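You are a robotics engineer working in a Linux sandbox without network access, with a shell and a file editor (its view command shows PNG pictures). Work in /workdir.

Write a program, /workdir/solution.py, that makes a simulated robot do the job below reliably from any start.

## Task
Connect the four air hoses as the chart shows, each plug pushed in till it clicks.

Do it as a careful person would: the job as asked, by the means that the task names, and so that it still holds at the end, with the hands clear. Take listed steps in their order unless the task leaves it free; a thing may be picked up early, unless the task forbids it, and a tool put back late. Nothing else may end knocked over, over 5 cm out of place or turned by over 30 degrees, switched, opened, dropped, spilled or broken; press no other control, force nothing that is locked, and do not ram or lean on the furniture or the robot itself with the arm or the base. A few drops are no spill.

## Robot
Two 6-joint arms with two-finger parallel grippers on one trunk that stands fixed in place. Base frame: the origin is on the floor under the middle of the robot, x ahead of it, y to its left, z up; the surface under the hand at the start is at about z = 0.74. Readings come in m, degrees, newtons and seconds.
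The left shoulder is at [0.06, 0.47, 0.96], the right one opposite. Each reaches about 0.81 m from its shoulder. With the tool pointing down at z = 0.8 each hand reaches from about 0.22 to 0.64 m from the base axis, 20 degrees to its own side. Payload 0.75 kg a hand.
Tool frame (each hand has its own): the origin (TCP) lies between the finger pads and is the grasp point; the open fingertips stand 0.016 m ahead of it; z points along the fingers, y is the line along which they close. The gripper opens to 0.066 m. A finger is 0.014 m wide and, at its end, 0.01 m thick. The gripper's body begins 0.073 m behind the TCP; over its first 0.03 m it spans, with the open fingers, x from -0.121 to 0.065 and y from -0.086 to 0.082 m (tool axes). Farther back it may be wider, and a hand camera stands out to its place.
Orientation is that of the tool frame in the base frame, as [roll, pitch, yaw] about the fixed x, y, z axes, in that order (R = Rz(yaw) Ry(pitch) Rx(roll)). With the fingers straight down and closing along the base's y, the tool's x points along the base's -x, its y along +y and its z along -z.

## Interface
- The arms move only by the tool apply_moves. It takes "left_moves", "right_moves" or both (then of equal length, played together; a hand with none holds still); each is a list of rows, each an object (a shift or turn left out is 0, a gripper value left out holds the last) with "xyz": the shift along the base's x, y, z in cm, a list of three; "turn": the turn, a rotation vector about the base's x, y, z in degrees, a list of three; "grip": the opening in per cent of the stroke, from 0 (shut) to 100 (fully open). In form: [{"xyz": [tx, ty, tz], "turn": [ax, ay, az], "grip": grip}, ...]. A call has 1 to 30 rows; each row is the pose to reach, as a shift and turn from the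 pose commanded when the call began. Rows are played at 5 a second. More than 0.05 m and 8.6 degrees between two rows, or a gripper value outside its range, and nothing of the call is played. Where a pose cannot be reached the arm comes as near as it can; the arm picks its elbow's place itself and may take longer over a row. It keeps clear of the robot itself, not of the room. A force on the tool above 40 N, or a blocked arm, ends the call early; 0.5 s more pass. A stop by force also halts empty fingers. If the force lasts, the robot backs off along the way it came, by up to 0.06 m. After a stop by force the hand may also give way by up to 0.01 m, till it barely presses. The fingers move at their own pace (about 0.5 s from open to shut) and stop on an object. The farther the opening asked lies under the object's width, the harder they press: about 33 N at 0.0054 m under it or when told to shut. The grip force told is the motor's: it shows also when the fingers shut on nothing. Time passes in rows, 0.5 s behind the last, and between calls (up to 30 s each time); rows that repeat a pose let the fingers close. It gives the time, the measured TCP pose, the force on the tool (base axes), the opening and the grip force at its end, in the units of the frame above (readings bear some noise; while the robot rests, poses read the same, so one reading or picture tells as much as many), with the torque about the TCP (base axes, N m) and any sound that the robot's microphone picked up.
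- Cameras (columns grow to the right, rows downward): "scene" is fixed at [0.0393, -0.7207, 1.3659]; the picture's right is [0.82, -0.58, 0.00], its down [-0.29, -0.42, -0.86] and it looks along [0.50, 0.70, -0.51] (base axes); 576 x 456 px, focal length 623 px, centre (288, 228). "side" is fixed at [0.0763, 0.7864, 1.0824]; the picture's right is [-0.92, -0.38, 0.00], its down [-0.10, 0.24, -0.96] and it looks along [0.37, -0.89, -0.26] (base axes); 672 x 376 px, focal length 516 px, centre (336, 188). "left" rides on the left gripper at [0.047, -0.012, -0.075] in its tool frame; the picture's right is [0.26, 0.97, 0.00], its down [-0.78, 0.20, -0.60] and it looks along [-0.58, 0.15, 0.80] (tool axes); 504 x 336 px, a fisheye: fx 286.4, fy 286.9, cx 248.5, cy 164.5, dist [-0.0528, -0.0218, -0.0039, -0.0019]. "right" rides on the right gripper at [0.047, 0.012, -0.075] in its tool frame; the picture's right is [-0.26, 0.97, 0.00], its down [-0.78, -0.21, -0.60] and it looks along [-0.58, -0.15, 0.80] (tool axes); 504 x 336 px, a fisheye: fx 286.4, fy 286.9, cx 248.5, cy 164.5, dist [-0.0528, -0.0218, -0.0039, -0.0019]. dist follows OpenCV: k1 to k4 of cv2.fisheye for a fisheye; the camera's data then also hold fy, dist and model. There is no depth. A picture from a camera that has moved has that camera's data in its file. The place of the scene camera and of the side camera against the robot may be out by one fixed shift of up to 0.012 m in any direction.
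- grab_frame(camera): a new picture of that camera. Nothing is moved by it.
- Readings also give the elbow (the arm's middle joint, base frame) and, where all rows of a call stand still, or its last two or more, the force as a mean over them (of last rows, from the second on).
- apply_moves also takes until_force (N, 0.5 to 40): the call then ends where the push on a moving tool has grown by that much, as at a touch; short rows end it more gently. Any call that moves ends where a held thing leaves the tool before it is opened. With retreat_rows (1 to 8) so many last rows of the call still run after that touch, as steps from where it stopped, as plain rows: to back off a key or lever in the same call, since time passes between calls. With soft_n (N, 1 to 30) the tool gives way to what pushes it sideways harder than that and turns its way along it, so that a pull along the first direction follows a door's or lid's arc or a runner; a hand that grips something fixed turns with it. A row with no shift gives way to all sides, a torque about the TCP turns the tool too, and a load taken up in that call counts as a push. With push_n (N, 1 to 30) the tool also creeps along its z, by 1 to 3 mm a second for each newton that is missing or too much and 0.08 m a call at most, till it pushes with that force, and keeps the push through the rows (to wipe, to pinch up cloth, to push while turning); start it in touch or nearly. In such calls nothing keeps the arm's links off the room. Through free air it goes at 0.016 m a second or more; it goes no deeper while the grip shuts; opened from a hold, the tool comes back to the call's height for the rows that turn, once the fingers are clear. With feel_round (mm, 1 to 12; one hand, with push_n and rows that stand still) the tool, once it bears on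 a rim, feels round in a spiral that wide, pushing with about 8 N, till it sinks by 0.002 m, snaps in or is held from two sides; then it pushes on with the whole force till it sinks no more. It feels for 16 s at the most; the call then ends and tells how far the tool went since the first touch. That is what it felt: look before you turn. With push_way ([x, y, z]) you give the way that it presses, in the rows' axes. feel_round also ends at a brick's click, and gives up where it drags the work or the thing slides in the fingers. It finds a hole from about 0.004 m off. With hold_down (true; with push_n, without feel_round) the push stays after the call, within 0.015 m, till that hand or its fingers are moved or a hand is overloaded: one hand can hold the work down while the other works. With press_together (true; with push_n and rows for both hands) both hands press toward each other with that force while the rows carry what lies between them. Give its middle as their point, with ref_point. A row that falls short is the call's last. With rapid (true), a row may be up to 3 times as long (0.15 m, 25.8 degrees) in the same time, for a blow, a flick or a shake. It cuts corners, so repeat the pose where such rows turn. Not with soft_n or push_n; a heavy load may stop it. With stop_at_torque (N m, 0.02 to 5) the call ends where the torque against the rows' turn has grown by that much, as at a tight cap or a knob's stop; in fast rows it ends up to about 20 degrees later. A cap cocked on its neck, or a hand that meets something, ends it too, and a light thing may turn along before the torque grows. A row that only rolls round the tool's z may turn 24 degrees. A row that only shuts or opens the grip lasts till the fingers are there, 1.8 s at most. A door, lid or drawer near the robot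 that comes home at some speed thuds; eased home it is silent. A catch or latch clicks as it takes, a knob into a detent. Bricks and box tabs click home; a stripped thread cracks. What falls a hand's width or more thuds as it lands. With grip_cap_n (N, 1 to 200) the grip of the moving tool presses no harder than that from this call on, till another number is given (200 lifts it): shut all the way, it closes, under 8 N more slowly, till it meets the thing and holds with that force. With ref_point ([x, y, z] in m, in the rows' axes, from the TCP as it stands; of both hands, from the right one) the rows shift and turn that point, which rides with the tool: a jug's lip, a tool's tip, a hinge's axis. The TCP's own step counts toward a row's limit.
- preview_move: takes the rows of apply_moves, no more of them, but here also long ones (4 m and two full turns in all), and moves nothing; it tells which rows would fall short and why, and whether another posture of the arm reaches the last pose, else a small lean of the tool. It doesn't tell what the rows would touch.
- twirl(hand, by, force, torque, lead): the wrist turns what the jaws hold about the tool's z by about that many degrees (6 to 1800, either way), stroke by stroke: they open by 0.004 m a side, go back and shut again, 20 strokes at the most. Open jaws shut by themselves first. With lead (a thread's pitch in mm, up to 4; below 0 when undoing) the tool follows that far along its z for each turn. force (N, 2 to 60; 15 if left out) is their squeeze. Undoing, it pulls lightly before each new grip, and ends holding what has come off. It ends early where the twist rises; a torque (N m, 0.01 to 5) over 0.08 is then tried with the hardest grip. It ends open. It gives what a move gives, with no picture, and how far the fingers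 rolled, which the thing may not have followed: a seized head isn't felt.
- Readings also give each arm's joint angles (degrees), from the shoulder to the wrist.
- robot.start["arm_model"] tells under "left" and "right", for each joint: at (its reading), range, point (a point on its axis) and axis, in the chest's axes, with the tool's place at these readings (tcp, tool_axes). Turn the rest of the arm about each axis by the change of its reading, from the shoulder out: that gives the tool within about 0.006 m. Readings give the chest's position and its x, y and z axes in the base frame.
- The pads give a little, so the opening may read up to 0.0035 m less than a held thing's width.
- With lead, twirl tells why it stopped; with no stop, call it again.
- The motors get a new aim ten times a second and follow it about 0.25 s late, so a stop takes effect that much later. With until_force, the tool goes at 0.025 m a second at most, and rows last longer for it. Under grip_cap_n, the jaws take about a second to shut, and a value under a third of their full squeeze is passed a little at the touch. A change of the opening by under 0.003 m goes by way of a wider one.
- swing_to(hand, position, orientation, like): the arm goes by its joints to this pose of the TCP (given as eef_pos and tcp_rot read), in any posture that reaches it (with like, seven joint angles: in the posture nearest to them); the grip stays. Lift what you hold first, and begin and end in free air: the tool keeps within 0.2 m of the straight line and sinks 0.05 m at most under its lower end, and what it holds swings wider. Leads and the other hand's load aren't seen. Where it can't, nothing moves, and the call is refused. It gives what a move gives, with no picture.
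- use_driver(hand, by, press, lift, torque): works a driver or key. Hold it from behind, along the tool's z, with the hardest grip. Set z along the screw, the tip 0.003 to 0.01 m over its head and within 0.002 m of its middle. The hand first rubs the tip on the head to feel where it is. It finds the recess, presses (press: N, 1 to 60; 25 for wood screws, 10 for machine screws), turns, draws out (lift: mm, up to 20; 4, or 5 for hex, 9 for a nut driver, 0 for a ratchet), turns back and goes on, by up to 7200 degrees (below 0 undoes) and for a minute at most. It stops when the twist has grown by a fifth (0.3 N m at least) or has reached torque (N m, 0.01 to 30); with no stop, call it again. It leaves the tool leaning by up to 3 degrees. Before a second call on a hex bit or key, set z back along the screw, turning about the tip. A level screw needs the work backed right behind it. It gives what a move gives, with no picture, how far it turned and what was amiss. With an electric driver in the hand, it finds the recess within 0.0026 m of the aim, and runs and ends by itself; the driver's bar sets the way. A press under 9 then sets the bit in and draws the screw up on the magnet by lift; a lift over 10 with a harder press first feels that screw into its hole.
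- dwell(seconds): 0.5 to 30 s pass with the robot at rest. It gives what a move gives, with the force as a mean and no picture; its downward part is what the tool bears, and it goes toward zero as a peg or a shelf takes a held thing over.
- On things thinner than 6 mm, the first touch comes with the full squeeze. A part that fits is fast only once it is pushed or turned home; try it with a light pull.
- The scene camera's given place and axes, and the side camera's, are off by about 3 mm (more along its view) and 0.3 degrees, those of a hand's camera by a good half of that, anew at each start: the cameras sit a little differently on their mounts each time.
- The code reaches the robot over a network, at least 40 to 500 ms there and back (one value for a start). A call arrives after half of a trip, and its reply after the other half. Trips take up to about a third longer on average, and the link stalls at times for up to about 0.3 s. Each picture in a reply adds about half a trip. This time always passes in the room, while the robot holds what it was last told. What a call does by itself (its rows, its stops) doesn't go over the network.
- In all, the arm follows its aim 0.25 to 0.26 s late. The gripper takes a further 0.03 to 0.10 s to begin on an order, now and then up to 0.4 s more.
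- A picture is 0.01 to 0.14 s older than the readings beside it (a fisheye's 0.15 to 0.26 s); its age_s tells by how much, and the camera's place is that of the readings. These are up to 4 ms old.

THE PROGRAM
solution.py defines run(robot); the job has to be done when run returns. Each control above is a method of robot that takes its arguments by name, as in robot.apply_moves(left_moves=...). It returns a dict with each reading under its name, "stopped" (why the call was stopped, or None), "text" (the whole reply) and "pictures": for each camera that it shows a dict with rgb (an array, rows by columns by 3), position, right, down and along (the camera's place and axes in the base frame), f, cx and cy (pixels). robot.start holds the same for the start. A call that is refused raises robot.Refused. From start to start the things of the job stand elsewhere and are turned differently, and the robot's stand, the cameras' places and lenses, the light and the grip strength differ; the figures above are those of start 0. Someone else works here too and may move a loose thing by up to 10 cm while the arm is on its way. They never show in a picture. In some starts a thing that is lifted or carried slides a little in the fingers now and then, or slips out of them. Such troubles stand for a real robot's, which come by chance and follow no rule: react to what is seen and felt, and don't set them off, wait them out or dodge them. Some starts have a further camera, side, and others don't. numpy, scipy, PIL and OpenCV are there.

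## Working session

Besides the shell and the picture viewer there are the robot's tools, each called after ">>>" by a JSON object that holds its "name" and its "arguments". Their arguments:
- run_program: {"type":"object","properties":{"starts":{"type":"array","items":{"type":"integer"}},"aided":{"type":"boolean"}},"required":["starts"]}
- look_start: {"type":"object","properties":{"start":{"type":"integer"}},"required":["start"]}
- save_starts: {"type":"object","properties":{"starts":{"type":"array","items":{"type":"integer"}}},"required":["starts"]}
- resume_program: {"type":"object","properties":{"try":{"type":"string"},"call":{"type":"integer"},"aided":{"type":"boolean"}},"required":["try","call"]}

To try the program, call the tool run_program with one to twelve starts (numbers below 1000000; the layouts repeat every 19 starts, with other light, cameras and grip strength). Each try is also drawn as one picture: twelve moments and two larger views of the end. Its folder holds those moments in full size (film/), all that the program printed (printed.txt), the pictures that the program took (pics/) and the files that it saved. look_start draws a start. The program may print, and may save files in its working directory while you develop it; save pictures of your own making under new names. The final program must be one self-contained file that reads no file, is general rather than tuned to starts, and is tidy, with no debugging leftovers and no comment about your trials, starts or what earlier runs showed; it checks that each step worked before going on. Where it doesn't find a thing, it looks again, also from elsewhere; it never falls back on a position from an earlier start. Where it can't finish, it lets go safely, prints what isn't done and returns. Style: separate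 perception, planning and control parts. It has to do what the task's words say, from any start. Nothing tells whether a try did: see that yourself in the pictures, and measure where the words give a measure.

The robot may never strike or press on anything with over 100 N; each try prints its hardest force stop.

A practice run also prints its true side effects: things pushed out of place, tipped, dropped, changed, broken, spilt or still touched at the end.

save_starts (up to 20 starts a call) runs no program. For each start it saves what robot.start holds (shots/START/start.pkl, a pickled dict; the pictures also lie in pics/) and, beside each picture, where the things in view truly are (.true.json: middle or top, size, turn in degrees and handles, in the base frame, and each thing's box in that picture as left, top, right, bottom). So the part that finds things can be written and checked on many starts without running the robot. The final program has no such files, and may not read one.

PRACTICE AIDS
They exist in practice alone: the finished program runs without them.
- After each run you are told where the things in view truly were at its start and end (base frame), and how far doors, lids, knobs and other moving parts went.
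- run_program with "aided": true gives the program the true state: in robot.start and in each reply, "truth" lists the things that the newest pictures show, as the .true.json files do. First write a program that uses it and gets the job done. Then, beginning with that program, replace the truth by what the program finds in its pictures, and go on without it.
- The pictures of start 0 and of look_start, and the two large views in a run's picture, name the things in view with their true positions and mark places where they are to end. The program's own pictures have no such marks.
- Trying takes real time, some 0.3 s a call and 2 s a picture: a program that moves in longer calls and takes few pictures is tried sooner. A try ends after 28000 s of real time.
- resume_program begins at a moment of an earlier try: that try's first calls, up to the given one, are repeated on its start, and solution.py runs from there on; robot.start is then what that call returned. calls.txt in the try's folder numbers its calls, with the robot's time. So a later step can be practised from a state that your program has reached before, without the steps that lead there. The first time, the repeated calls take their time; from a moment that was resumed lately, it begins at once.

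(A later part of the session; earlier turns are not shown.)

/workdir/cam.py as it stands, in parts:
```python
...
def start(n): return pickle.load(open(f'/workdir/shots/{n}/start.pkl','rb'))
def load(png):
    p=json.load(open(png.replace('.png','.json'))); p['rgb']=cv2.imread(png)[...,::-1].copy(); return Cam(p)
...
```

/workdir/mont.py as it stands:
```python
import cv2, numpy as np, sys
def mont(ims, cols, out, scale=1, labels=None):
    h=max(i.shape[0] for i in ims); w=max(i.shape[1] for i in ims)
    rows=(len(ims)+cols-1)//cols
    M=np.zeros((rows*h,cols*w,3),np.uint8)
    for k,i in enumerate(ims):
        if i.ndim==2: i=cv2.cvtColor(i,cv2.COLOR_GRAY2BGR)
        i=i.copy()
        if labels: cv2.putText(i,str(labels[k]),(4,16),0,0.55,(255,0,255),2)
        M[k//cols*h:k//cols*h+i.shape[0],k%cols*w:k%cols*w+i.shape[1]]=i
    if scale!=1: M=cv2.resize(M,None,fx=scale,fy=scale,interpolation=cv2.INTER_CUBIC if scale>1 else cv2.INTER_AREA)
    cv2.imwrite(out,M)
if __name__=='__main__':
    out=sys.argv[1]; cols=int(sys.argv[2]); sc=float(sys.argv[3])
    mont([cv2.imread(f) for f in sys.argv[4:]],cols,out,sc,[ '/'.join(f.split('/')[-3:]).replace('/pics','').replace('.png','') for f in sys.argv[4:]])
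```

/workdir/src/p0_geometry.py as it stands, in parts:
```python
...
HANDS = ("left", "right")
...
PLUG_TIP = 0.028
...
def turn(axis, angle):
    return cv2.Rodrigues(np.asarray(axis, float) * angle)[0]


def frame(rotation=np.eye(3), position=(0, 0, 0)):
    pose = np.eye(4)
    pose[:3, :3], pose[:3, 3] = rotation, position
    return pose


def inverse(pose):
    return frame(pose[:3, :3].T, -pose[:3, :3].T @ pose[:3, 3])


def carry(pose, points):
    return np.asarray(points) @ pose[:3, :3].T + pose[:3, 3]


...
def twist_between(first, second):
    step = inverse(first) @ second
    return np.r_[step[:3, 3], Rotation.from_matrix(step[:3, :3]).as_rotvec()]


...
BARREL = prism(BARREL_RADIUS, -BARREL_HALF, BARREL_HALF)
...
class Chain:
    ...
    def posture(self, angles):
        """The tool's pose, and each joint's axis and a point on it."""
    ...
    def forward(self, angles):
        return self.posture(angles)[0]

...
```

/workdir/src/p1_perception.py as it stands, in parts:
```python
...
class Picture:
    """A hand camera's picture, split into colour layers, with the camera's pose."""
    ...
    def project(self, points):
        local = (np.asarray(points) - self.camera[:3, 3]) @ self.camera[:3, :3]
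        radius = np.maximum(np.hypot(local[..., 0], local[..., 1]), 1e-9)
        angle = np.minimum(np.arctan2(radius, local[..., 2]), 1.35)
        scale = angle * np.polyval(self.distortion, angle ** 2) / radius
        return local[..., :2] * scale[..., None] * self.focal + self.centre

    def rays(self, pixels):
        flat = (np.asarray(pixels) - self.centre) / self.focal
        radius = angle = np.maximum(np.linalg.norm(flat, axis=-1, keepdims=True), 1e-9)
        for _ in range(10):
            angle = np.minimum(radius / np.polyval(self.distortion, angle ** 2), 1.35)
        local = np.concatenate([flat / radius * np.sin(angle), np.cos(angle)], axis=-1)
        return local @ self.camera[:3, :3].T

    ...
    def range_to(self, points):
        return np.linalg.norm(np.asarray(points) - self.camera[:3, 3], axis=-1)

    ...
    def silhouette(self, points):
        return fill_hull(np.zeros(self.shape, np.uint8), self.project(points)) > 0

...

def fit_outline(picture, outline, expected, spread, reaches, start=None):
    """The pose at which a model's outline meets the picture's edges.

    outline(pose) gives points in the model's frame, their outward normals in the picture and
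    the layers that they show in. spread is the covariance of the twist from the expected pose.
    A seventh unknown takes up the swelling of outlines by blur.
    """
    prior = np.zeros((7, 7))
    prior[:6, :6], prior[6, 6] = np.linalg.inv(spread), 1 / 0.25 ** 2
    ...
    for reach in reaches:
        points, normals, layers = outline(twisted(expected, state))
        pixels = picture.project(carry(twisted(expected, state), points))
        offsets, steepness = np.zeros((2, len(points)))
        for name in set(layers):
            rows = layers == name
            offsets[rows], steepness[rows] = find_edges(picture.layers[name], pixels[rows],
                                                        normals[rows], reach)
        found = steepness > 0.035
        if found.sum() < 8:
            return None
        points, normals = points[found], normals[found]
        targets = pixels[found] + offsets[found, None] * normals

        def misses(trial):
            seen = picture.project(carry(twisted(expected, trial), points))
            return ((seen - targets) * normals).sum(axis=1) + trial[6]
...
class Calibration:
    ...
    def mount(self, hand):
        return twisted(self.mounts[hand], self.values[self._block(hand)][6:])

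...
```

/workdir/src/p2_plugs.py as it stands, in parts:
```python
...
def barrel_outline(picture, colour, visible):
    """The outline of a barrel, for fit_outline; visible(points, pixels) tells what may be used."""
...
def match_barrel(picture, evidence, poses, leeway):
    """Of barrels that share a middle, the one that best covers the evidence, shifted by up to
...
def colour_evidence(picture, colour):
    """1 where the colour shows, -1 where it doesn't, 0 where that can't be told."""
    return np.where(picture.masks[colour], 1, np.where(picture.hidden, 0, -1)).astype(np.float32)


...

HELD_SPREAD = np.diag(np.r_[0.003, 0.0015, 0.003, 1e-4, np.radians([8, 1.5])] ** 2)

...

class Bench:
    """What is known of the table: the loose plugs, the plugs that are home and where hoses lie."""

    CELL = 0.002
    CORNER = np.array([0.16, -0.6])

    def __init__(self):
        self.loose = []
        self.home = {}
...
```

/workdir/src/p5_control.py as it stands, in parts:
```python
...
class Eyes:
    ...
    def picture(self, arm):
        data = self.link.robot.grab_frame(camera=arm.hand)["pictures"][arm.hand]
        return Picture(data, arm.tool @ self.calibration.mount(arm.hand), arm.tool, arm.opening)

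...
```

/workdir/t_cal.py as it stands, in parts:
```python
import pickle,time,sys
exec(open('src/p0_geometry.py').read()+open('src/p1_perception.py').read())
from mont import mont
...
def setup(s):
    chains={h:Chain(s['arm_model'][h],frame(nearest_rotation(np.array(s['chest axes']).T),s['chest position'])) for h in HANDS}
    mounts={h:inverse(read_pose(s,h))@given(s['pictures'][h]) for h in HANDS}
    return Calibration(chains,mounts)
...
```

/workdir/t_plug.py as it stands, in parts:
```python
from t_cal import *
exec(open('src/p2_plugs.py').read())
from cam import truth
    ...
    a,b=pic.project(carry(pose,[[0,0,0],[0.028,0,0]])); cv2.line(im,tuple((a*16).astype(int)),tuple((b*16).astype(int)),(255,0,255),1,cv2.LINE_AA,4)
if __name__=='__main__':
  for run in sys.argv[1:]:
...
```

>>> {"name": "run_program", "arguments": {"starts": [9,12], "aided": true}}

```text
start 9: the program ran to its end; ended at 115 s after 88 calls; force stops 0; side effects: none; picture: runs/009_start9/film.png
truly, at the start (base frame, m): blue air hose middle [0.378, 0.158, 0.746]; blue hose plug middle [0.349, 0.046, 0.748], turned -23.0 degrees; blue hose plug middle [0.4, 0.022, 0.748], turned -22.0 degrees; yellow air hose middle [0.46, -0.179, 0.743]; yellow hose plug middle [0.412, -0.054, 0.748], turned 12.0 degrees; yellow hose plug middle [0.468, -0.046, 0.748], turned 12.0 degrees; red air hose middle [0.39, 0.224, 0.743]; red hose plug middle [0.411, 0.093, 0.748], turned 29.0 degrees; red hose plug middle [0.463, 0.113, 0.748], turned 24.0 degrees; green air hose middle [0.511, -0.258, 0.744]; green hose plug middle [0.464, -0.141, 0.748], turned 22.0 degrees; green hose plug middle [0.517, -0.122, 0.748], turned 23.0 degrees
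truly, at the end (base frame, m): blue air hose middle [0.378, 0.158, 0.746]; blue hose plug middle [0.349, 0.046, 0.748], turned -23.0 degrees; blue hose plug middle [0.4, 0.022, 0.748], turned -22.0 degrees; yellow air hose middle [0.46, -0.179, 0.743]; yellow hose plug middle [0.412, -0.054, 0.748], turned 12.0 degrees; yellow hose plug middle [0.468, -0.046, 0.748], turned 12.0 degrees; red air hose middle [0.39, 0.224, 0.743]; red hose plug middle [0.411, 0.093, 0.748], turned 29.0 degrees; red hose plug middle [0.463, 0.113, 0.748], turned 24.0 degrees; green air hose middle [0.511, -0.258, 0.744]; green hose plug middle [0.464, -0.141, 0.748], turned 22.0 degrees; green hose plug middle [0.517, -0.122, 0.748], turned 23.0 degrees
28]), array([-0.23, -0.2 , -0.86,  0.37, -0.07, -0.17])] None
z 87.0 [array([-0.08, -0.3 , -0.54,  0.36, -0.35, -0.21]), array([-0.13, -0.15, -0.98,  0.26, -0.04,  0.03])] None
z 88.0 [array([-0.22, -0.32, -0.56,  0.3 , -0.23, -0.28]), array([-0.25, -0.3 , -0.84,  0.22,  0.03, -0.04])] None
z 89.0 [array([-0.18, -0.28, -0.51,  0.36, -0.32, -0.33]), array([-0.17, -0.22, -0.78,  0.31, -0.12, -0.09])] None
far 93.0 [array([ 0.22, -0.95, -0.09, -0.07,  0.14,  0.46]), array([ 0.38, -0.91,  0.01, -0.12,  0.09,  0.25])] None
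far 97.7 [array([ 0.07, -0.03, -1.05, -0.5 ,  0.02,  0.48]), array([ 0.1 , -0.17, -1.11, -0.34,  0.22,  0.02])] None
x 98.7 [array([ 0.01, -0.19, -0.94, -0.35,  0.14,  0.22]), array([-0.06, -0.24, -0.96, -0.16,  0.08, -0.26])] None
x 99.7 [array([-0.07, -0.22, -0.89, -0.25,  0.08,  0.08]), array([-0.12, -0.15, -1.11, -0.12,  0.04, -0.29])] None
x 100.7 [array([-0.1 , -0.14, -1.05, -0.19,  0.16,  0.07]), array([-0.08, -0.16, -1.02, -0.11,  0.06, -0.14])] None
x 101.7 [array([-0.02, -0.28, -0.8 , -0.08,  0.17,  0.2 ]), array([-0.07, -0.21, -1.01, -0.1 ,  0.13, -0.24])] None
x 102.7 [array([-0.12, -0.23, -0.9 , -0.18,  0.16,  0.16]), array([-0.12, -0.2 , -0.98, -0.1 ,  0.02, -0.18])] None
x 103.7 [array([-0.08, -0.16, -0.98, -0.16,  0.07,  0.18]), array([-0.08, -0.21, -0.94, -0.09,  0.12, -0.13])] None
x 104.8 [array([-0.11, -0.35, -0.83, -0.04,  0.23, -0.03]), array([-0.13, -0.19, -1.11, -0.02,  0.1 , -0.29])] None
x 105.8 [array([-0.08, -0.32, -0.74, -0.13,  0.14, -0.05]), array([-0.07, -0.34, -0.9 , -0.04,  0.02, -0.28])] None
hold 106.8 [array([-0.08, -0.35, -0.66, -0.16,  0.05, -0.08]), array([-0.06, -0.32, -0.93, -0.04,  0.14, -0.27])] None
z 107.8 [array([ 0.02, -2.06,  0.26, -0.28, -0.1 ,  0.02]), array([ 0.  , -1.77, -0.29,  0.01,  0.43, -0.41])] None
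z 108.8 [array([ 0.06, -1.93,  0.07, -0.19,  0.02, -0.14]), array([-0.03, -1.69, -0.39, -0.02,  0.5 , -0.36])] None
z 109.8 [array([-0.07, -0.47, -0.62, -0.45, -0.24,  0.16]), array([-0.03, -0.12, -1.02, -0.44,  0.12,  0.16])] None
z 110.9 [array([-0.19, -0.42, -0.62, -0.48, -0.34,  0.11]), array([-0.08, -0.28, -0.87, -0.44, -0.01,  0.12])] None
z 111.9 [array([-0.14, -0.43, -0.51, -0.52, -0.39,  0.24]), array([-0.19, -0.17, -1.07, -0.39,  0.06,  0.03])] None
z 112.9 [array([-0.12, -0.37, -0.54, -0.53, -0.3 ,  0.28]), array([-0.15, -0.19, -1.03, -0.39,  0.07,  0.08])] None
far 115.1 [array([ 0.02, -1.44, -0.1 ,  0.07,  0.1 , -0.26]), array([ 0.16, -1.18, -0.26,  0.23,  0.42, -0.17])] None

start 12: the program ran to its end; ended at 118 s after 88 calls; force stops 0; side effects: none; picture: runs/009_start12/film.png
truly, at the start (base frame, m): blue air hose middle [0.449, 0.144, 0.743]; blue hose plug middle [0.364, 0.042, 0.748], turned -24.0 degrees; blue hose plug middle [0.414, 0.016, 0.748], turned -24.0 degrees; yellow air hose middle [0.427, -0.309, 0.744]; yellow hose plug middle [0.338, -0.211, 0.748], turned 17.0 degrees; yellow hose plug middle [0.386, -0.18, 0.748], turned -54.0 degrees; red air hose middle [0.493, 0.322, 0.743]; red hose plug middle [0.465, 0.192, 0.748], turned 3.0 degrees; red hose plug middle [0.521, 0.192, 0.748], turned 3.0 degrees; green air hose middle [0.426, -0.304, 0.745]; green hose plug middle [0.456, -0.172, 0.748], turned -7.0 degrees; green hose plug middle [0.504, -0.198, 0.748], turned -31.0 degrees
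truly, at the end (base frame, m): blue air hose middle [0.449, 0.144, 0.743]; blue hose plug middle [0.364, 0.042, 0.748], turned -24.0 degrees; blue hose plug middle [0.414, 0.016, 0.748], turned -24.0 degrees; yellow air hose middle [0.427, -0.309, 0.744]; yellow hose plug middle [0.338, -0.211, 0.748], turned 17.0 degrees; yellow hose plug middle [0.386, -0.18, 0.748], turned -54.0 degrees; red air hose middle [0.493, 0.322, 0.743]; red hose plug middle [0.465, 0.192, 0.748], turned 3.0 degrees; red hose plug middle [0.521, 0.192, 0.748], turned 3.0 degrees; green air hose middle [0.426, -0.304, 0.745]; green hose plug middle [0.456, -0.172, 0.748], turned -7.0 degrees; green hose plug middle [0.504, -0.198, 0.748], turned -31.0 degrees
]), array([-0.28, -0.27, -0.86,  0.32,  0.02, -0.15])] None
z 88.8 [array([-0.23, -0.17, -0.86,  0.27, -0.07, -0.11]), array([-0.26, -0.05, -1.11,  0.33,  0.03, -0.12])] None
z 89.8 [array([-0.08, -0.29, -0.81,  0.26, -0.04, -0.02]), array([-0.24, -0.06, -0.97,  0.38, -0.17, -0.2 ])] None
z 90.8 [array([-0.2 , -0.2 , -0.87,  0.27, -0.05, -0.06]), array([-0.24,  0.01, -1.01,  0.41, -0.09, -0.24])] None
far 94.9 [array([ 0.21, -0.97, -0.08, -0.02,  0.04,  0.33]), array([ 0.11, -0.98, -0.21,  0.06,  0.19, -0.  ])] None
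far 99.5 [array([-0.06, -0.34, -0.5 , -0.44, -0.14,  0.27]), array([ 0.17, -0.52, -0.49, -0.65, -0.02,  0.61])] None
x 100.6 [array([ 0.01, -0.45, -0.47, -0.3 , -0.33, -0.06]), array([-0.07, -0.47, -0.49, -0.5 , -0.23,  0.16])] None
x 101.7 [array([ 0.01, -0.46, -0.55, -0.25, -0.28, -0.13]), array([-0.22, -0.44, -0.45, -0.39, -0.27,  0.17])] None
x 102.7 [array([-0.14, -0.47, -0.64, -0.2 , -0.24, -0.26]), array([-0.29, -0.39, -0.82, -0.29, -0.3 , -0.29])] None
x 103.8 [array([-0.15, -0.31, -0.72, -0.2 , -0.25, -0.14]), array([-0.22, -0.32, -0.86, -0.27, -0.28, -0.22])] None
x 104.8 [array([-0.13, -0.33, -0.67, -0.09, -0.17, -0.18]), array([-0.15, -0.3 , -0.93, -0.08, -0.26, -0.24])] None
x 105.8 [array([-0.19, -0.37, -0.69, -0.03, -0.21, -0.21]), array([-0.15, -0.31, -0.84, -0.08, -0.16, -0.11])] None
x 106.9 [array([-0.23, -0.31, -0.76, -0.03, -0.13, -0.26]), array([-0.2 , -0.28, -0.91, -0.06, -0.17, -0.19])] None
x 107.9 [array([-0.15, -0.19, -0.92,  0.01, -0.21, -0.32]), array([-0.26, -0.34, -0.8 , -0.1 , -0.2 , -0.26])] None
hold 109.0 [array([-0.14, -0.16, -0.94, -0.  , -0.11, -0.3 ]), array([-0.24, -0.33, -0.81, -0.1 , -0.09, -0.24])] None
z 110.0 [array([-0.07, -2.04,  0.09, -0.02,  0.06, -0.32]), array([-0.01, -2.04,  0.1 , -0.1 ,  0.04, -0.11])] None
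z 111.1 [array([ 0.07, -1.82, -0.11, -0.04,  0.15, -0.19]), array([ 0.03, -1.85, -0.02, -0.06,  0.08, -0.17])] None
z 112.1 [array([-0.06, -0.37, -0.82, -0.29, -0.16,  0.01]), array([-0.18, -0.28, -0.67, -0.29, -0.24,  0.11])] None
z 113.1 [array([-0.2 , -0.28, -0.97, -0.38, -0.24,  0.01]), array([-0.12, -0.46, -0.84, -0.28, -0.19,  0.25])] None
z 114.2 [array([-0.12, -0.3 , -0.82, -0.32, -0.24,  0.02]), array([-0.24, -0.32, -1.04, -0.29, -0.17,  0.03])] None
z 115.2 [array([-0.19, -0.31, -0.84, -0.3 , -0.21,  0.03]), array([-0.22, -0.43, -0.74, -0.37, -0.3 ,  0.2 ])] None
far 117.5 [array([-0.06, -0.91, -0.56,  0.1 ,  0.2 , -0.04]), array([ 0.09, -1.54,  0.08,  0.22,  0.19, -0.23])] None
```

```bash
cd /workdir; ls -l --time-style=full-iso runs/009*/printed.txt; cut -c1-200 runs/009_start9/printed.txt
```

```text
-rw-r--r-- 1 agent agent 9975 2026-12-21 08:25:53.189729151 +0000 runs/009_start12/printed.txt
-rw-r--r-- 1 agent agent 9972 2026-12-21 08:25:58.301729396 +0000 runs/009_start9/printed.txt
0.8 [ 0. -0. -0.]
1.6 [ 0.  0. -0.]
far 4.1 [array([ 0.12, -1.13, -0.06, -0.27, -0.32,  0.14]), array([-0.26, -1.03, -0.11, -0.14, -0.21, -0.17])] None
far 6.7 [array([-0.17, -0.13, -0.17,  0.54, -0.21, -0.57]), array([-0.32, -0.27,  0.22, -0.15, -0.63, -0.16])] None
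x 7.7 [array([-0.07, -0.05, -0.8 ,  0.41, -0.2 , -0.27]), array([-0.3 , -0.32, -0.68,  0.21, -0.49, -0.43])] None
x 8.7 [array([-0.28, -0.11, -0.74,  0.21, -0.37, -0.36]), array([-0.37, -0.2 , -0.76,  0.19, -0.5 , -0.54])] None
x 9.7 [array([-0.25, -0.2 , -0.77,  0.45, -0.28, -0.58]), array([-0.14, -0.3 , -0.77,  0.41, -0.32, -0.57])] None
x 10.8 [array([-0.16, -0.12, -0.74,  0.25, -0.21, -0.28]), array([-0.28, -0.29, -0.78,  0.48, -0.44, -0.66])] None
x 11.8 [array([-0.21, -0.22, -0.64,  0.08, -0.35, -0.17]), array([-0.34, -0.23, -0.8 ,  0.44, -0.45, -0.75])] None
x 12.8 [array([-0.16, -0.16, -0.75,  0.43, -0.28, -0.45]), array([-0.34, -0.3 , -0.77,  0.57, -0.48, -0.8 ])] None
x 13.8 [array([-0.24, -0.29, -0.69,  0.33, -0.25, -0.36]), array([-0.3 , -0.31, -0.69,  0.25, -0.52, -0.44])] None
x 14.8 [array([-0.2 , -0.17, -0.77,  0.5 , -0.18, -0.56]), array([-0.28, -0.23, -0.85,  0.38, -0.42, -0.64])] None
hold 15.8 [array([-0.21, -0.2 , -0.7 ,  0.43, -0.22, -0.49]), array([-0.31, -0.26, -0.76,  0.32, -0.51, -0.69])] None
z 16.8 [array([ 0.08, -1.4 , -0.03,  0.32,  0.03, -0.29]), array([-0.01, -1.36, -0.09,  0.42,  0.26, -0.55])] None
z 17.8 [array([ 0.07, -1.39, -0.01,  0.35,  0.1 , -0.41]), array([ 0.05, -1.25, -0.17,  0.43,  0.33, -0.68])] None
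z 18.9 [array([-0.07, -0.11, -0.59,  0.06, -0.22, -0.06]), array([-0.14, -0.02, -0.58, -0.29, -0.36,  0.05])] None
z 19.9 [array([-0.28, -0.17, -0.68, -0.06, -0.37, -0.01]), array([-0.12, -0.16, -0.87,  0.1 , -0.07, -0.25])] None
z 20.9 [array([-0.24, -0.2 , -0.72,  0.23, -0.23, -0.34]), array([-0.21, -0.17, -0.83,  0.12, -0.18, -0.41])] None
z 21.9 [array([-0.23, -0.27, -0.66, -0.02, -0.2 , -0.01]), array([-0.12, -0.22, -0.89,  0.09, -0.19, -0.33])] None
far 24.4 [array([-0.01, -0.96, -0.09,  0.11, -0.03, -0.22]), array([-0.07, -0.91, -0.02,  0.36,  0.05, -0.48])] None
far 27.2 [array([ 0.16, -0.32, -0.79, -0.35, -0.01,  0.12]), array([-0.09, -0.21, -0.87, -0.36, -0.2 ,  0.17])] None
x 28.3 [array([ 0.04, -0.22, -0.93, -0.12,  0.  , -0.1 ]), array([-0.03, -0.18, -0.95,  0.03, -0.09, -0.16])] None
x 29.3 [array([-0.09, -0.24, -0.86, -0.15, -0.  , -0.15]), array([-0.14, -0.19, -0.9 , -0.12, -0.19,  0.05])] None
x 30.3 [array([-0.13, -0.19, -0.76, -0.24, -0.09,  0.03]), array([-0.09, -0.18, -0.89, -0.12, -0.23,  0.01])] None
x 31.3 [array([-0.07, -0.16, -0.9 , -0.16,  0.01, -0.02]), array([-0.06, -0.21, -0.77, -0.19, -0.14,  0.21])] None
x 32.3 [array([-0.07, -0.18, -0.83, -0.16, -0.13,  0.  ]), array([-0.08, -0.18, -0.95, -0.06, -0.04,  0.04])] None
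x 33.3 [array([-0.08, -0.28, -0.81, -0.23, -0.09,  0.02]), array([-0.08, -0.19, -0.9 , -0.08, -0.08,  0.07])] None
x 34.4 [array([-0.11, -0.17, -0.9 , -0.1 , -0.01, -0.1 ]), array([-0.14, -0.24, -0.99,  0.06, -0.05, -0.22])] None
x 35.4 [array([-0.08, -0.17, -0.87, -0.13,  0.02, -0.13]), array([-0.1 , -0.2 , -1.05, -0.07, -0.04, -0.09])] None
hold 36.4 [array([-0.07, -0.19, -0.81, -0.16, -0.01, -0.08]), array([-0.12, -0.22, -1.02,  0.08, -0.04, -0.23])] None
z 37.4 [array([ 0.18, -1.77, -0.05, -0.26,  0.19,  0.07]), array([ 0.08, -1.83, -0.18, -0.09,  0.19, -0.05])] None
z 38.4 [array([ 0.2 , -1.73,  0.02, -0.25,  0.23,  0.1 ]), array([ 0.13, -1.69, -0.14, -0.  ,  0.22, -0.02])] None
z 39.4 [array([ 0.03, -0.18, -0.51, -0.59, -0.03,  0.44]), array([ 0.01, -0.19, -0.67, -0.44, -0.05,  0.34])] None
z 40.4 [array([-0.  , -0.19, -0.8 , -0.46, -0.07,  0.3 ]), array([-0.07, -0.28, -0.78, -0.35, -0.24,  0.3 ])] None
z 41.5 [array([-0.02, -0.36, -0.72, -0.53, -0.08,  0.39]), array([-0.09, -0.29, -0.76, -0.36, -0.21,  0.39])] None
z 42.5 [array([ 0.01, -0.26, -0.83, -0.55,  0.05,  0.44]), array([-0.09, -0.22, -0.87, -0.35, -0.13,  0.28])] None
far 44.7 [array([ 0.04, -1.41,  0.02,  0.38,  0.07, -0.23]), array([ 0.2 , -1.55,  0.25,  0.05, -0.1 , -0.2 ])] None
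far 49.3 [array([-0.23, -0.12, -0.03,  1.41, -0.36, -1.22]), array([-0.33, -0.1 ,  0.02,  2.25, -0.1 , -2.41])] None
x 50.3 [array([ 0.03, -0.34, -0.71, -1.05,  0.1 ,  1.15]), array([-0.06, -0.16, -0.78,  0.04, -0.1 , -0.08])] None
x 51.3 [array([-0.04, -0.23, -0.74, -0.99,  0.14,  1.03]), array([-0.03, -0.14, -0.82, -0.07, -0.22,  0.05])] None
x 52.4 [array([-0.08, -0.35, -0.72, -1.21,  0.2 ,  1.31]), array([-0.09, -0.19, -0.74,  0.04, -0.11, -0.02])] None
x 53.4 [array([-0.12, -0.2 , -0.81, -0.57,  0.12,  0.56]), array([-0.03, -0.24, -0.72, -0.05, -0.1 ,  0.12])] None
x 54.4 [array([-0.05, -0.24, -0.72, -0.79,  0.14,  0.84]), array([ 0.01, -0.32, -0.72, -0.22, -0.04,  0.35])] None
x 55.4 [array([-0.08, -0.14, -0.83, -0.71,  0.15,  0.74]), array([ 0.02, -0.18, -0.79, -0.23, -0.13,  0.28])] None
x 56.4 [array([-0.01, -0.16, -0.81, -0.88,  0.1 ,  1.06]), array([-0.05, -0.21, -0.7 ,  0.01, -0.16, -0.02])] None
x 57.4 [array([-0.03, -0.09, -0.93, -0.53,  0.11,  0.62]), array([ 0.02, -0.29, -0.69, -0.25, -0.16,  0.39])] None
hold 58.4 [array([-0.03, -0.13, -0.87, -0.48,  0.09,  0.57]), array([-0.02, -0.29, -0.65, -0.03, -0.15,  0.05])] None
z 59.6 [array([ 0.25, -1.33, -0.08, -0.55,  0.07,  0.57]), array([ 0.28, -1.51,  0.14, -0.6 , -0.11,  0.64])] None
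z 60.9 [array([ 0.16, -1.41, -0.1 , -0.52,  0.2 ,  0.45]), array([ 0.22, -1.52,  0.2 , -0.38, -0.11,  0.43])] None
z 62.1 [array([ 0.02, -0.15, -0.65, -0.5 , -0.15,  0.58]), array([ 0.04, -0.33, -0.22, -0.12, -0.61,  0.22])] None
z 63.1 [array([-0.02, -0.13, -0.93, -0.75, -0.16,  0.93]), array([-0.1 , -0.15, -0.64,  0.39, -0.22, -0.18])] None
z 64.1 [array([-0.19, -0.11, -0.89, -0.45, -0.17,  0.48]), array([-0.15, -0.31, -0.84,  0.25, -0.07, -0.14])] None
z 65.1 [array([-0.02, -0.03, -0.95, -0.47, -0.21,  0.56]), array([-0.21, -0.19, -0.79,  0.65, -0.19, -0.59])] None
far 68.6 [array([ 0.25, -0.98, -0.7 , -0.22,  0.06,  0.12]), array([ 0.17, -1.24, -0.87, -0.23,  0.06, -0.09])] None
far 73.8 [array([-0.01, -0.2 , -0.09,  0.33, -0.3 , -0.08]), array([-0.17, -0.34,  0.07,  0.58, -0.22, -0.72])] None
x 74.8 [array([-0.14, -0.29, -0.68, -0.05,  0.2 ,  0.13]), array([-0.08, -0.27, -0.68,  0.22,  0.15, -0.06])] None
x 75.8 [array([-0.15, -0.26, -0.67, -0.01,  0.03,  0.15]), array([-0.13, -0.23, -0.74,  0.12,  0.25,  0.09])] None
x 76.8 [array([-0.1 , -0.21, -0.72, -0.02,  0.06,  0.12]), array([-0.16, -0.17, -0.86,  0.08,  0.31,  0.11])] None
x 77.8 [array([-0.14, -0.22, -0.76, -0.04,  0.23,  0.13]), array([-0.15, -0.17, -0.87,  0.09,  0.32,  0.13])] None
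x 78.8 [array([-0.02, -0.32, -0.66, -0.03,  0.11,  0.14]), array([-0.12, -0.18, -0.87,  0.01,  0.27,  0.31])] None
x 79.9 [array([-0.11, -0.26, -0.69,  0.01,  0.04,  0.2 ]), array([-0.14, -0.26, -0.93,  0.02,  0.33,  0.25])] None
x 80.9 [array([-0.05, -0.38, -0.65, -0.  ,  0.08,  0.29]), array([-0.18, -0.22, -0.91,  0.07,  0.26,  0.24])] None
x 81.9 [array([-0.15, -0.32, -0.65,  0.01,  0.08,  0.17]), array([-0.2 , -0.25, -0.94, -0.06,  0.42,  0.36])] None
hold 82.9 [array([-0.16, -0.28, -0.68,  0.02,  0.17,  0.14]), array([-0.2 , -0.28, -0.88, -0.05,  0.4 ,  0.34])] None
z 83.9 [array([ 0.16, -1.76,  0.09, -0.01,  0.12,  0.17]), array([ 0.1 , -1.54, -0.16, -0.05,  0.39,  0.37])] None
z 84.9 [array([ 0.12, -1.74,  0.1 ,  0.01,  0.2 ,  0.11]), array([ 0.02, -1.6 ,  0.03,  0.  ,  0.42,  0.2 ])] None
z 86.0 [array([-0.17, -0.39, -0.42,  0.33, -0.33, -0.28]), array([-0.23, -0.2 , -0.86,  0.37, -0.07, -0.17])] None
z 87.0 [array([-0.08, -0.3 , -0.54,  0.36, -0.35, -0.21]), array([-0.13, -0.15, -0.98,  0.26, -0.04,  0.03])] None
z 88.0 [array([-0.22, -0.32, -0.56,  0.3 , -0.23, -0.28]), array([-0.25, -0.3 , -0.84,  0.22,  0.03, -0.04])] None
z 89.0 [array([-0.18, -0.28, -0.51,  0.36, -0.32, -0.33]), array([-0.17, -0.22, -0.78,  0.31, -0.12, -0.09])] None
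far 93.0 [array([ 0.22, -0.95, -0.09, -0.07,  0.14,  0.46]), array([ 0.38, -0.91,  0.01, -0.12,  0.09,  0.25])] None
far 97.7 [array([ 0.07, -0.03, -1.05, -0.5 ,  0.02,  0.48]), array([ 0.1 , -0.17, -1.11, -0.34,  0.22,  0.02])] None
x 98.7 [array([ 0.01, -0.19, -0.94, -0.35,  0.14,  0.22]), array([-0.06, -0.24, -0.96, -0.16,  0.08, -0.26])] None
x 99.7 [array([-0.07, -0.22, -0.89, -0.25,  0.08,  0.08]), array([-0.12, -0.15, -1.11, -0.12,  0.04, -0.29])] None
x 100.7 [array([-0.1 , -0.14, -1.05, -0.19,  0.16,  0.07]), array([-0.08, -0.16, -1.02, -0.11,  0.06, -0.14])] None
x 101.7 [array([-0.02, -0.28, -0.8 , -0.08,  0.17,  0.2 ]), array([-0.07, -0.21, -1.01, -0.1 ,  0.13, -0.24])] None
x 102.7 [array([-0.12, -0.23, -0.9 , -0.18,  0.16,  0.16]), array([-0.12, -0.2 , -0.98, -0.1 ,  0.02, -0.18])] None
x 103.7 [array([-0.08, -0.16, -0.98, -0.16,  0.07,  0.18]), array([-0.08, -0.21, -0.94, -0.09,  0.12, -0.13])] None
x 104.8 [array([-0.11, -0.35, -0.83, -0.04,  0.23, -0.03]), array([-0.13, -0.19, -1.11, -0.02,  0.1 , -0.29])] None
x 105.8 [array([-0.08, -0.32, -0.74, -0.13,  0.14, -0.05]), array([-0.07, -0.34, -0.9 , -0.04,  0.02, -0.28])] None
hold 106.8 [array([-0.08, -0.35, -0.66, -0.16,  0.05, -0.08]), array([-0.06, -0.32, -0.93, -0.04,  0.14, -0.27])] None
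z 107.8 [array([ 0.02, -2.06,  0.26, -0.28, -0.1 ,  0.02]), array([ 0.  , -1.77, -0.29,  0.01,  0.43, -0.41])] None
z 108.8 [array([ 0.06, -1.93,  0.07, -0.19,  0.02, -0.14]), array([-0.03, -1.69, -0.39, -0.02,  0.5 , -0.36])] None
z 109.8 [array([-0.07, -0.47, -0.62, -0.45, -0.24,  0.16]), array([-0.03, -0.12, -1.02, -0.44,  0.12,  0.16])] None
z 110.9 [array([-0.19, -0.42, -0.62, -0.48, -0.34,  0.11]), array([-0.08, -0.28, -0.87, -0.44, -0.01,  0.12])] None
z 111.9 [array([-0.14, -0.43, -0.51, -0.52, -0.39,  0.24]), array([-0.19, -0.17, -1.07, -0.39,  0.06,  0.03])] None
z 112.9 [array([-0.12, -0.37, -0.54, -0.53, -0.3 ,  0.28]), array([-0.15, -0.19, -1.03, -0.39,  0.07,  0.08])] None
far 115.1 [array([ 0.02, -1.44, -0.1 ,  0.07,  0.1 , -0.26]), array([ 0.16, -1.18, -0.26,  0.23,  0.42, -0.17])] None
```

```bash
cd /workdir && cat > t_lack.py <<'E'
from t_cal import *
for run,n in (('009_start9',9),('009_start12',12)):
  cal=setup(pickle.load(open(f'shots/{n}/start.pkl','rb'))); O=pickle.load(open(f'runs/{run}/out.pkl','rb'))
  for h in HANDS:
    ch=cal.chains[h]; R=[o for o in O if o[1]==h]
    A=np.array([o[2] for o in R]); Q=np.array([o[3] for o in R]); lack=np.degrees(A-Q); dq=np.degrees(np.diff(Q,axis=0,prepend=Q[:1])); da=np.degrees(np.diff(A,axis=0,prepend=A[:1]))
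    G=[];JJ=[]
    for q in Q:
        T,ax,pt=ch.posture(q); g=np.zeros(6)
        for p,m,k in ((0.5*(pt[1]+pt[2]),0.8,2),(0.5*(pt[2]+pt[4]),0.9,4),(carry(T,(0,0,-0.11)),0.9,6)):
            g[:k]+=(np.cross(ax,p-pt)@Z*m*9.81)[:k]
        G.append(g); JJ.append(np.cross(ax,carry(T,(0,0,0.01))-pt))
    G=np.array(G); res=np.zeros_like(lack); print(run,h,'g range',G.min(0),G.max(0))
    for j in range(6):
        ok=(np.abs(dq[:,j])>0.15)&(np.sign(dq[:,j])==np.sign(da[:,j])); w=np.sign(dq[:,j])
        M=np.c_[np.ones(len(w)),w,G[:,j],w*G[:,j]]
        if j in(0,3,5): M=M[:,:2]
        if j==4: M=M[:,:3]
        c=np.linalg.lstsq(M[ok],lack[ok,j],rcond=None)[0]; res[:,j]=(lack[:,j]-M@c)*ok
        print('  ',j,np.round(c,3).tolist(),'rms %.3f'%res[ok,j].std(),ok.sum())
    e=np.array([J.T@np.radians(r)*1000 for J,r in zip(JJ,res)]); tag=np.array([o[0] for o in R])
    for t in ('far','x','z'): print('   ',t,np.sqrt((e[tag==t]**2).mean(0)))
    P=np.array([carry(ch.forward(q),(0,0,0.01))-carry(ch.forward(a),(0,0,0.01)) for a,q in zip(A,Q)])*1000
    idx=[i for i in range(2,len(R)) if tag[i]=='x' and tag[i-1]=='x']
    print('    step-to-step change of error',np.sqrt((np.array([P[i]-P[i-1] for i in idx])**2).mean(0)))
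    if n==9 and h=='left': print(P[20:30]); print(np.array([o[4] for o in R])[20:30]); print(np.degrees(Q[20:30]))
E
python3 t_lack.py
```

```text
009_start9 left g range [ 0.   -8.29 -3.95 -0.39 -0.31 -0.  ] [ 0.   -2.92 -2.72  0.32  0.17  0.  ]
   0 [0.01, 0.111] rms 0.081 78
   1 [-0.098, 0.123, 0.127, -0.089] rms 0.088 80
   2 [-0.238, 0.213, 0.051, -0.05] rms 0.122 70
   3 [-0.143, 0.054] rms 0.429 71
   4 [-0.046, 0.147, -0.073] rms 0.109 61
   5 [0.119, 0.052] rms 0.428 77
    far [0.69 0.62 0.76]
    x [0.33 0.54 0.42]
    z [0.58 0.54 0.62]
    step-to-step change of error [0.47 0.49 0.44]
[[ -4.21   4.63  -6.46]
 [ -4.31   4.02  -5.76]
 [ -4.21   4.62  -6.06]
 [ -4.11   4.74  -5.96]
 [ -4.42   4.54  -6.87]
 [ -4.51   4.32  -6.26]
 [ -4.31   4.11  -6.16]
 [ -4.11   4.01  -6.06]
 [ -1.58   3.5  -15.6 ]
 [ -0.77   2.48 -14.69]]
[[ 56.8  26.6   0.  103.8 -39.8  40.5  85.4]
 [ 56.2  26.9   0.  102.9 -39.5  40.5  84.4]
 [ 55.6  27.3   0.  102.3 -39.2  40.5  83.6]
 [ 55.   27.7   0.  101.5 -38.9  40.5  82.7]
 [ 54.5  28.2   0.  100.7 -38.6  40.5  81.9]
 [ 54.   28.6   0.   99.9 -38.2  40.5  81. ]
 [ 53.4  29.    0.   99.1 -37.9  40.5  80.1]
 [ 53.4  29.1   0.   99.1 -37.9  40.5  80.1]
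 [ 54.3  27.5   0.   99.1 -36.4  42.6  79. ]
 [ 55.3  24.5   0.   99.6 -35.1  45.1  77.9]]
[[ 56.76  26.55 103.67 -39.75  40.57  85.3 ]
 [ 56.23  26.91 102.85 -39.37  40.62  84.27]
 [ 55.61  27.28 102.23 -39.16  40.5   83.47]
 [ 55.06  27.72 101.41 -38.86  40.63  82.61]
 [ 54.53  28.25 100.62 -38.47  40.59  81.74]
 [ 54.02  28.58  99.92 -38.28  40.52  81.  ]
 [ 53.47  29.02  99.08 -37.93  40.52  80.18]
 [ 53.45  29.04  99.02 -37.9   40.54  80.13]
 [ 54.27  27.52  99.06 -36.38  42.69  78.93]
 [ 55.35  24.52  99.49 -35.05  45.19  77.88]]
009_start9 right g range [ 0.   -8.27 -3.96 -0.39 -0.32  0.  ] [ 0.   -2.91 -2.72  0.32  0.17  0.  ]
   0 [-0.016, 0.115] rms 0.103 78
   1 [-0.345, 0.08, 0.083, -0.09] rms 0.071 80
   2 [0.093, 0.137, 0.175, -0.092] rms 0.118 69
   3 [0.013, 0.179] rms 0.345 70
   4 [0.027, 0.162, 0.833] rms 0.154 59
   5 [-0.058, 0.19] rms 0.370 76
    far [0.92 0.55 0.82]
    x [0.47 0.65 0.41]
    z [0.7  0.42 0.59]
    step-to-step change of error [0.43 0.36 0.34]
009_start12 left g range [ 0.   -8.27 -3.95 -0.39 -0.31 -0.  ] [ 0.   -2.91 -2.72  0.32  0.17 -0.  ]
   0 [-0.066, 0.107] rms 0.110 76
   1 [-0.033, 0.119, 0.134, -0.086] rms 0.112 80
   2 [-0.032, 0.559, 0.129, 0.062] rms 0.153 70
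   3 [0.156, 0.272] rms 0.371 69
   4 [-0.025, 0.195, 0.668] rms 0.102 59
   5 [-0.201, 0.298] rms 0.415 76
    far [1.1  0.98 0.49]
    x [0.71 0.7  0.56]
    z [0.89 0.65 0.78]
    step-to-step change of error [0.42 0.57 0.49]
009_start12 right g range [ 0.   -8.28 -3.95 -0.39 -0.31 -0.  ] [ 0.   -2.89 -2.73  0.32  0.17  0.  ]
   0 [-0.073, 0.122] rms 0.087 76
   1 [-0.019, 0.159, 0.14, -0.082] rms 0.117 80
   2 [-0.16, 0.777, 0.073, 0.106] rms 0.147 68
   3 [0.173, 0.227] rms 0.424 69
   4 [0.003, 0.145, 0.481] rms 0.169 60
   5 [-0.168, 0.289] rms 0.421 75
    far [0.79 0.74 0.73]
    x [0.65 0.64 0.55]
    z [0.7  0.76 0.86]
    step-to-step change of error [0.54 0.68 0.61]
```

```bash
cd /workdir && python3 - <<'E'
import re
p='src/p1_perception.py'; s=open(p).read()
s=s.replace('def fit_outline(picture, outline, expected, spread, reaches, start=None):','def fit_outline(picture, outline, expected, spread, reaches, start=None, faintest=0.035):')
s=s.replace('found = steepness > 0.035','found = steepness > faintest')
open(p,'w').write(s)
p='src/p2_plugs.py'; s=open(p).read()
a=s.index('HELD_SPREAD'); b=s.index('class Bench')
s=s[:a]+'''HELD_SPREAD = np.diag(np.r_[0.003, 0.0015, 0.003, np.radians([4, 8, 1.5])] ** 2)


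@dataclass
class Hold:
    """A plug's pose in the tool's frame; exact if its outline could be measured."""
    pose: np.ndarray
    exact: bool


def find_held_plug(picture, colour, expected, opening):
    """How the plug sits between the fingers, or None if it isn't there."""
    eye = carry(inverse(picture.tool), picture.camera[:3, 3])

    def visible(points, pixels):
        sight = carry(inverse(picture.tool), points) - eye
        share = (np.sign(eye[1]) * (opening / 2 - 0.001) - eye[1]) / (sight[:, 1] + 1e-9)
        x, _, z = (eye + share[:, None] * sight).T
        behind_finger = (share > 0) & (z < 0.0175) & (np.abs(x) < 0.0075 + 0.3 * (0.016 - z))
        return ~behind_finger & np.all((pixels > 2) & (pixels < np.array(picture.shape[::-1]) - 3), axis=1)

    poses = [picture.tool @ frame(turn(Y, pitch) @ expected[:3, :3], expected[:3, 3])
             for pitch in np.radians(np.arange(-40, 41, 8))]
    pose, middle, covered = match_barrel(picture, colour_evidence(picture, colour), poses, 35)
    if covered < 0.4:
        return None
    pose = frame(pose[:3, :3], picture.camera[:3, 3] + picture.rays(middle) * picture.range_to(pose[:3, 3]))
    level = np.median(picture.layers[colour][picture.silhouette(carry(pose, BARREL))])
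    outline = barrel_outline(picture, colour, visible)
    fits = [fit_outline(picture, outline, pose @ frame(turn(X, roll)), HELD_SPREAD, (7, 5, 3, 2, 2),
                        faintest=0.1 * level) for roll in np.radians([0, 15, -15])]
    fit = max(filter(None, fits), key=lambda fit: fit.support, default=None)
    exact = fit is not None and fit.support > 0.5
    return Hold(inverse(picture.tool) @ (fit.pose if exact else pose), exact)


'''+s[b:]
open(p,'w').write(s)
E
cat t_plug.py | head -20
cat > t_held.py <<'E'
from t_plug import *
import json
def loadpic(f):
    p=json.load(open(f.replace('.png','.json'))); p['rgb']=cv2.imread(f)[...,::-1].copy(); return p
def big(p,pic,pose,box=(180,50,330,190),k=3):
    im=cv2.resize((255*(p['rgb'][box[1]:box[3],box[0]:box[2],::-1]/255)**0.7).astype(np.uint8),None,fx=k,fy=k,interpolation=cv2.INTER_CUBIC)
    if pose is not None:
        u=(pic.project(carry(pose,BARREL))-box[:2]+0.5)*k-0.5
        cv2.polylines(im,[np.round(cv2.convexHull(u.astype(np.float32))).astype(np.int32)],True,(255,0,255),1); cv2.polylines(im,[np.round(u[:8]).astype(np.int32)],True,(255,255,0),1)
    return im
if __name__=='__main__':
  s=pickle.load(open('shots/1/start.pkl','rb')); cal=setup(s); ims=[]
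  _f=fit_outline
  import t_plug
  for f,c,w,z,lean in (('006_start1/pics/058_right','green',0.016,0.0145,22),('006_start1/pics/085_left','red',0.0164,0.0176,28),('006_start1/pics/113_left','red',0.0155,0.0095,35),('006_start1/pics/121_left','red',0.0155,0.007,35),('006_start1/pics/124_left','red',0.0155,0.007,35),('006_start1/pics/132_left','red',0.0155,0.007,35),('006_start1/pics/144_left','red',0.0155,0.007,35),('007_start1/pics/137_left','red',0.0155,0.007,35)):
    p=loadpic(f'runs/{f}.png'); h=f.split('_')[-1]
    pic=Picture(p,cal.mount(h),np.eye(4),w)
    exp=frame(turn(Y,np.radians(180+lean)),(0,0,z))
    def g(*a,**k):
        r=_f(*a,**k); print('     ',r and (r.edges,round(r.support,2),twist_between(exp,r.pose)*([1000]*3+[57.3]*3))); return r
    t_plug.fit_outline=g
    held=find_held_plug(pic,c,exp,w); print(f,held and (held.exact,held.pose[:3,3]*1000,carry(held.pose,PLUG_TIP*X)*1000))
    ims.append(big(p,pic,held and held.pose))
  mont(ims,4,'v/a.png',1)
E
python3 t_held.py
```

```text
from t_cal import *
exec(open('src/p2_plugs.py').read())
from cam import truth
def draw(im,pic,pose,col=(255,255,255)):
    u=pic.project(carry(pose,BARREL)); cv2.polylines(im,[cv2.convexHull((u*16).astype(np.int32))],True,col,1,cv2.LINE_AA,4)
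    a,b=pic.project(carry(pose,[[0,0,0],[0.028,0,0]])); cv2.line(im,tuple((a*16).astype(int)),tuple((b*16).astype(int)),(255,0,255),1,cv2.LINE_AA,4)
if __name__=='__main__':
  for run in sys.argv[1:]:
    s,V=views(run); cal=setup(s); ims=[]; n=int(run.split('start')[1])
    for h,p,r in V: look(cal,h,p,r,False)
    T=[t for t in truth(n) if 'plug' in t['name']]; E=[]
    for h,p,r in V:
        q=cal.chains[h].solve(read_pose(r,h)); Tt=cal.tool(h,q); pic=Picture(p,Tt@cal.mount(h),Tt,r[h+'_width'])
        uv=np.dstack(np.meshgrid(np.arange(504),np.arange(336))); P=pic.on_level(uv,0.748); allowed=(P[...,0]<cal.fixture[0,3])&(pic.range_to(P)<0.55)
        im=p['rgb'][...,::-1].copy(); t0=time.time()
        for c in COLOURS:
            for pl in find_lying_plugs(pic,c,allowed):
                draw(im,pic,pl.pose); cen=carry(pl.pose,[0.003,0,0])
                t=min((t for t in T if t['name'].startswith(c)),key=lambda t:np.linalg.norm(t['centre']-cen))
                yaw=(t['yaw']+90)%180-90+(90 if c in('yellow','green') else -90)
      (56, 0.76, array([-1.13,  0.18,  3.15,  9.13,  0.97, -0.27]))
      (58, 0.77, array([-1.11,  0.16,  3.19, 12.52,  1.09, -0.19]))
      (40, 0.56, array([ -0.51,  -0.6 ,   2.08, -14.62,   4.29,  -0.91]))
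006_start1/pics/058_right (True, array([-0.16,  0.16, 11.13]), array([-25.92,   0.13,  22.11]))
      (38, 0.56, array([ 2.58,  0.81, -1.46, -2.25, -1.52, -1.99]))
      (49, 0.71, array([ 1.82,  0.95, -0.7 , 23.84, -1.4 , -1.35]))
      (45, 0.64, array([  1.21,   0.77,  -0.22, -17.71,  -0.07,  -1.76]))
006_start1/pics/085_left (True, array([-1.27,  0.95, 19.07]), array([-26.23,   0.17,  31.74]))
      (45, 0.83, array([ 0.38,  1.06,  1.77, -0.22,  1.86, -0.55]))
      (45, 0.87, array([ 0.47,  1.08,  1.66,  3.46,  1.66, -0.83]))
      (47, 0.84, array([ 0.44,  1.12,  1.72, -2.13,  1.96, -0.38]))
006_start1/pics/113_left (True, array([-1.34,  1.08,  8.41]), array([-23.79,   0.69,  25.14]))
      (50, 0.93, array([ 1.98,  1.31, -0.64, -0.51,  0.75, -0.83]))
      (49, 0.92, array([ 2.45,  1.33, -0.82,  4.69, -0.05, -1.08]))
      (48, 0.89, array([ 2.23,  1.4 , -0.77, -2.63,  0.56, -0.76]))
006_start1/pics/121_left (True, array([-1.26,  1.31,  8.66]), array([-23.98,   0.91,  25.02]))
      (49, 0.92, array([ 1.63,  1.23, -0.4 , -0.79,  1.05, -0.62]))
      (47, 0.94, array([ 2.07,  1.27, -0.61,  4.32,  0.65, -0.77]))
      (47, 0.85, array([ 1.77,  1.3 , -0.5 , -2.08,  0.99, -0.51]))
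006_start1/pics/124_left (True, array([-1.34,  1.27,  8.69]), array([-24.09,   0.9 ,  25.01]))
      (50, 0.93, array([ 1.38,  1.17, -0.25, -0.05,  1.27, -0.38]))
      (48, 0.98, array([ 1.84,  1.23, -0.5 ,  4.38,  0.7 , -0.64]))
      (48, 0.91, array([ 1.67,  1.24, -0.38, -2.1 ,  1.03, -0.56]))
006_start1/pics/132_left (True, array([-1.22,  1.23,  8.47]), array([-23.95,   0.93,  24.82]))
      (48, 0.96, array([ 1.6 ,  1.37, -0.05, -1.36, -2.73,  0.68]))
      (44, 0.88, array([ 2.35,  1.55, -0.44,  6.31, -3.45,  0.57]))
      (42, 0.95, array([ 1.4 ,  1.32,  0.1 , -4.69, -2.42,  0.81]))
006_start1/pics/144_left (True, array([-1.28,  1.37,  7.96]), array([-24.95,   1.72,  22.91]))
      (56, 0.92, array([-10.9 ,   1.14,  -7.53,   1.54,  18.29,   1.13]))
      (58, 0.92, array([-10.84,   1.14,  -7.56,   2.63,  18.23,   0.91]))
      (31, 0.46, array([-7.32,  1.78, -8.68, -6.83,  7.02,  0.03]))
007_start1/pics/137_left (True, array([13.22,  1.14,  6.97]), array([-3.55,  1.78, 29.39]))
```

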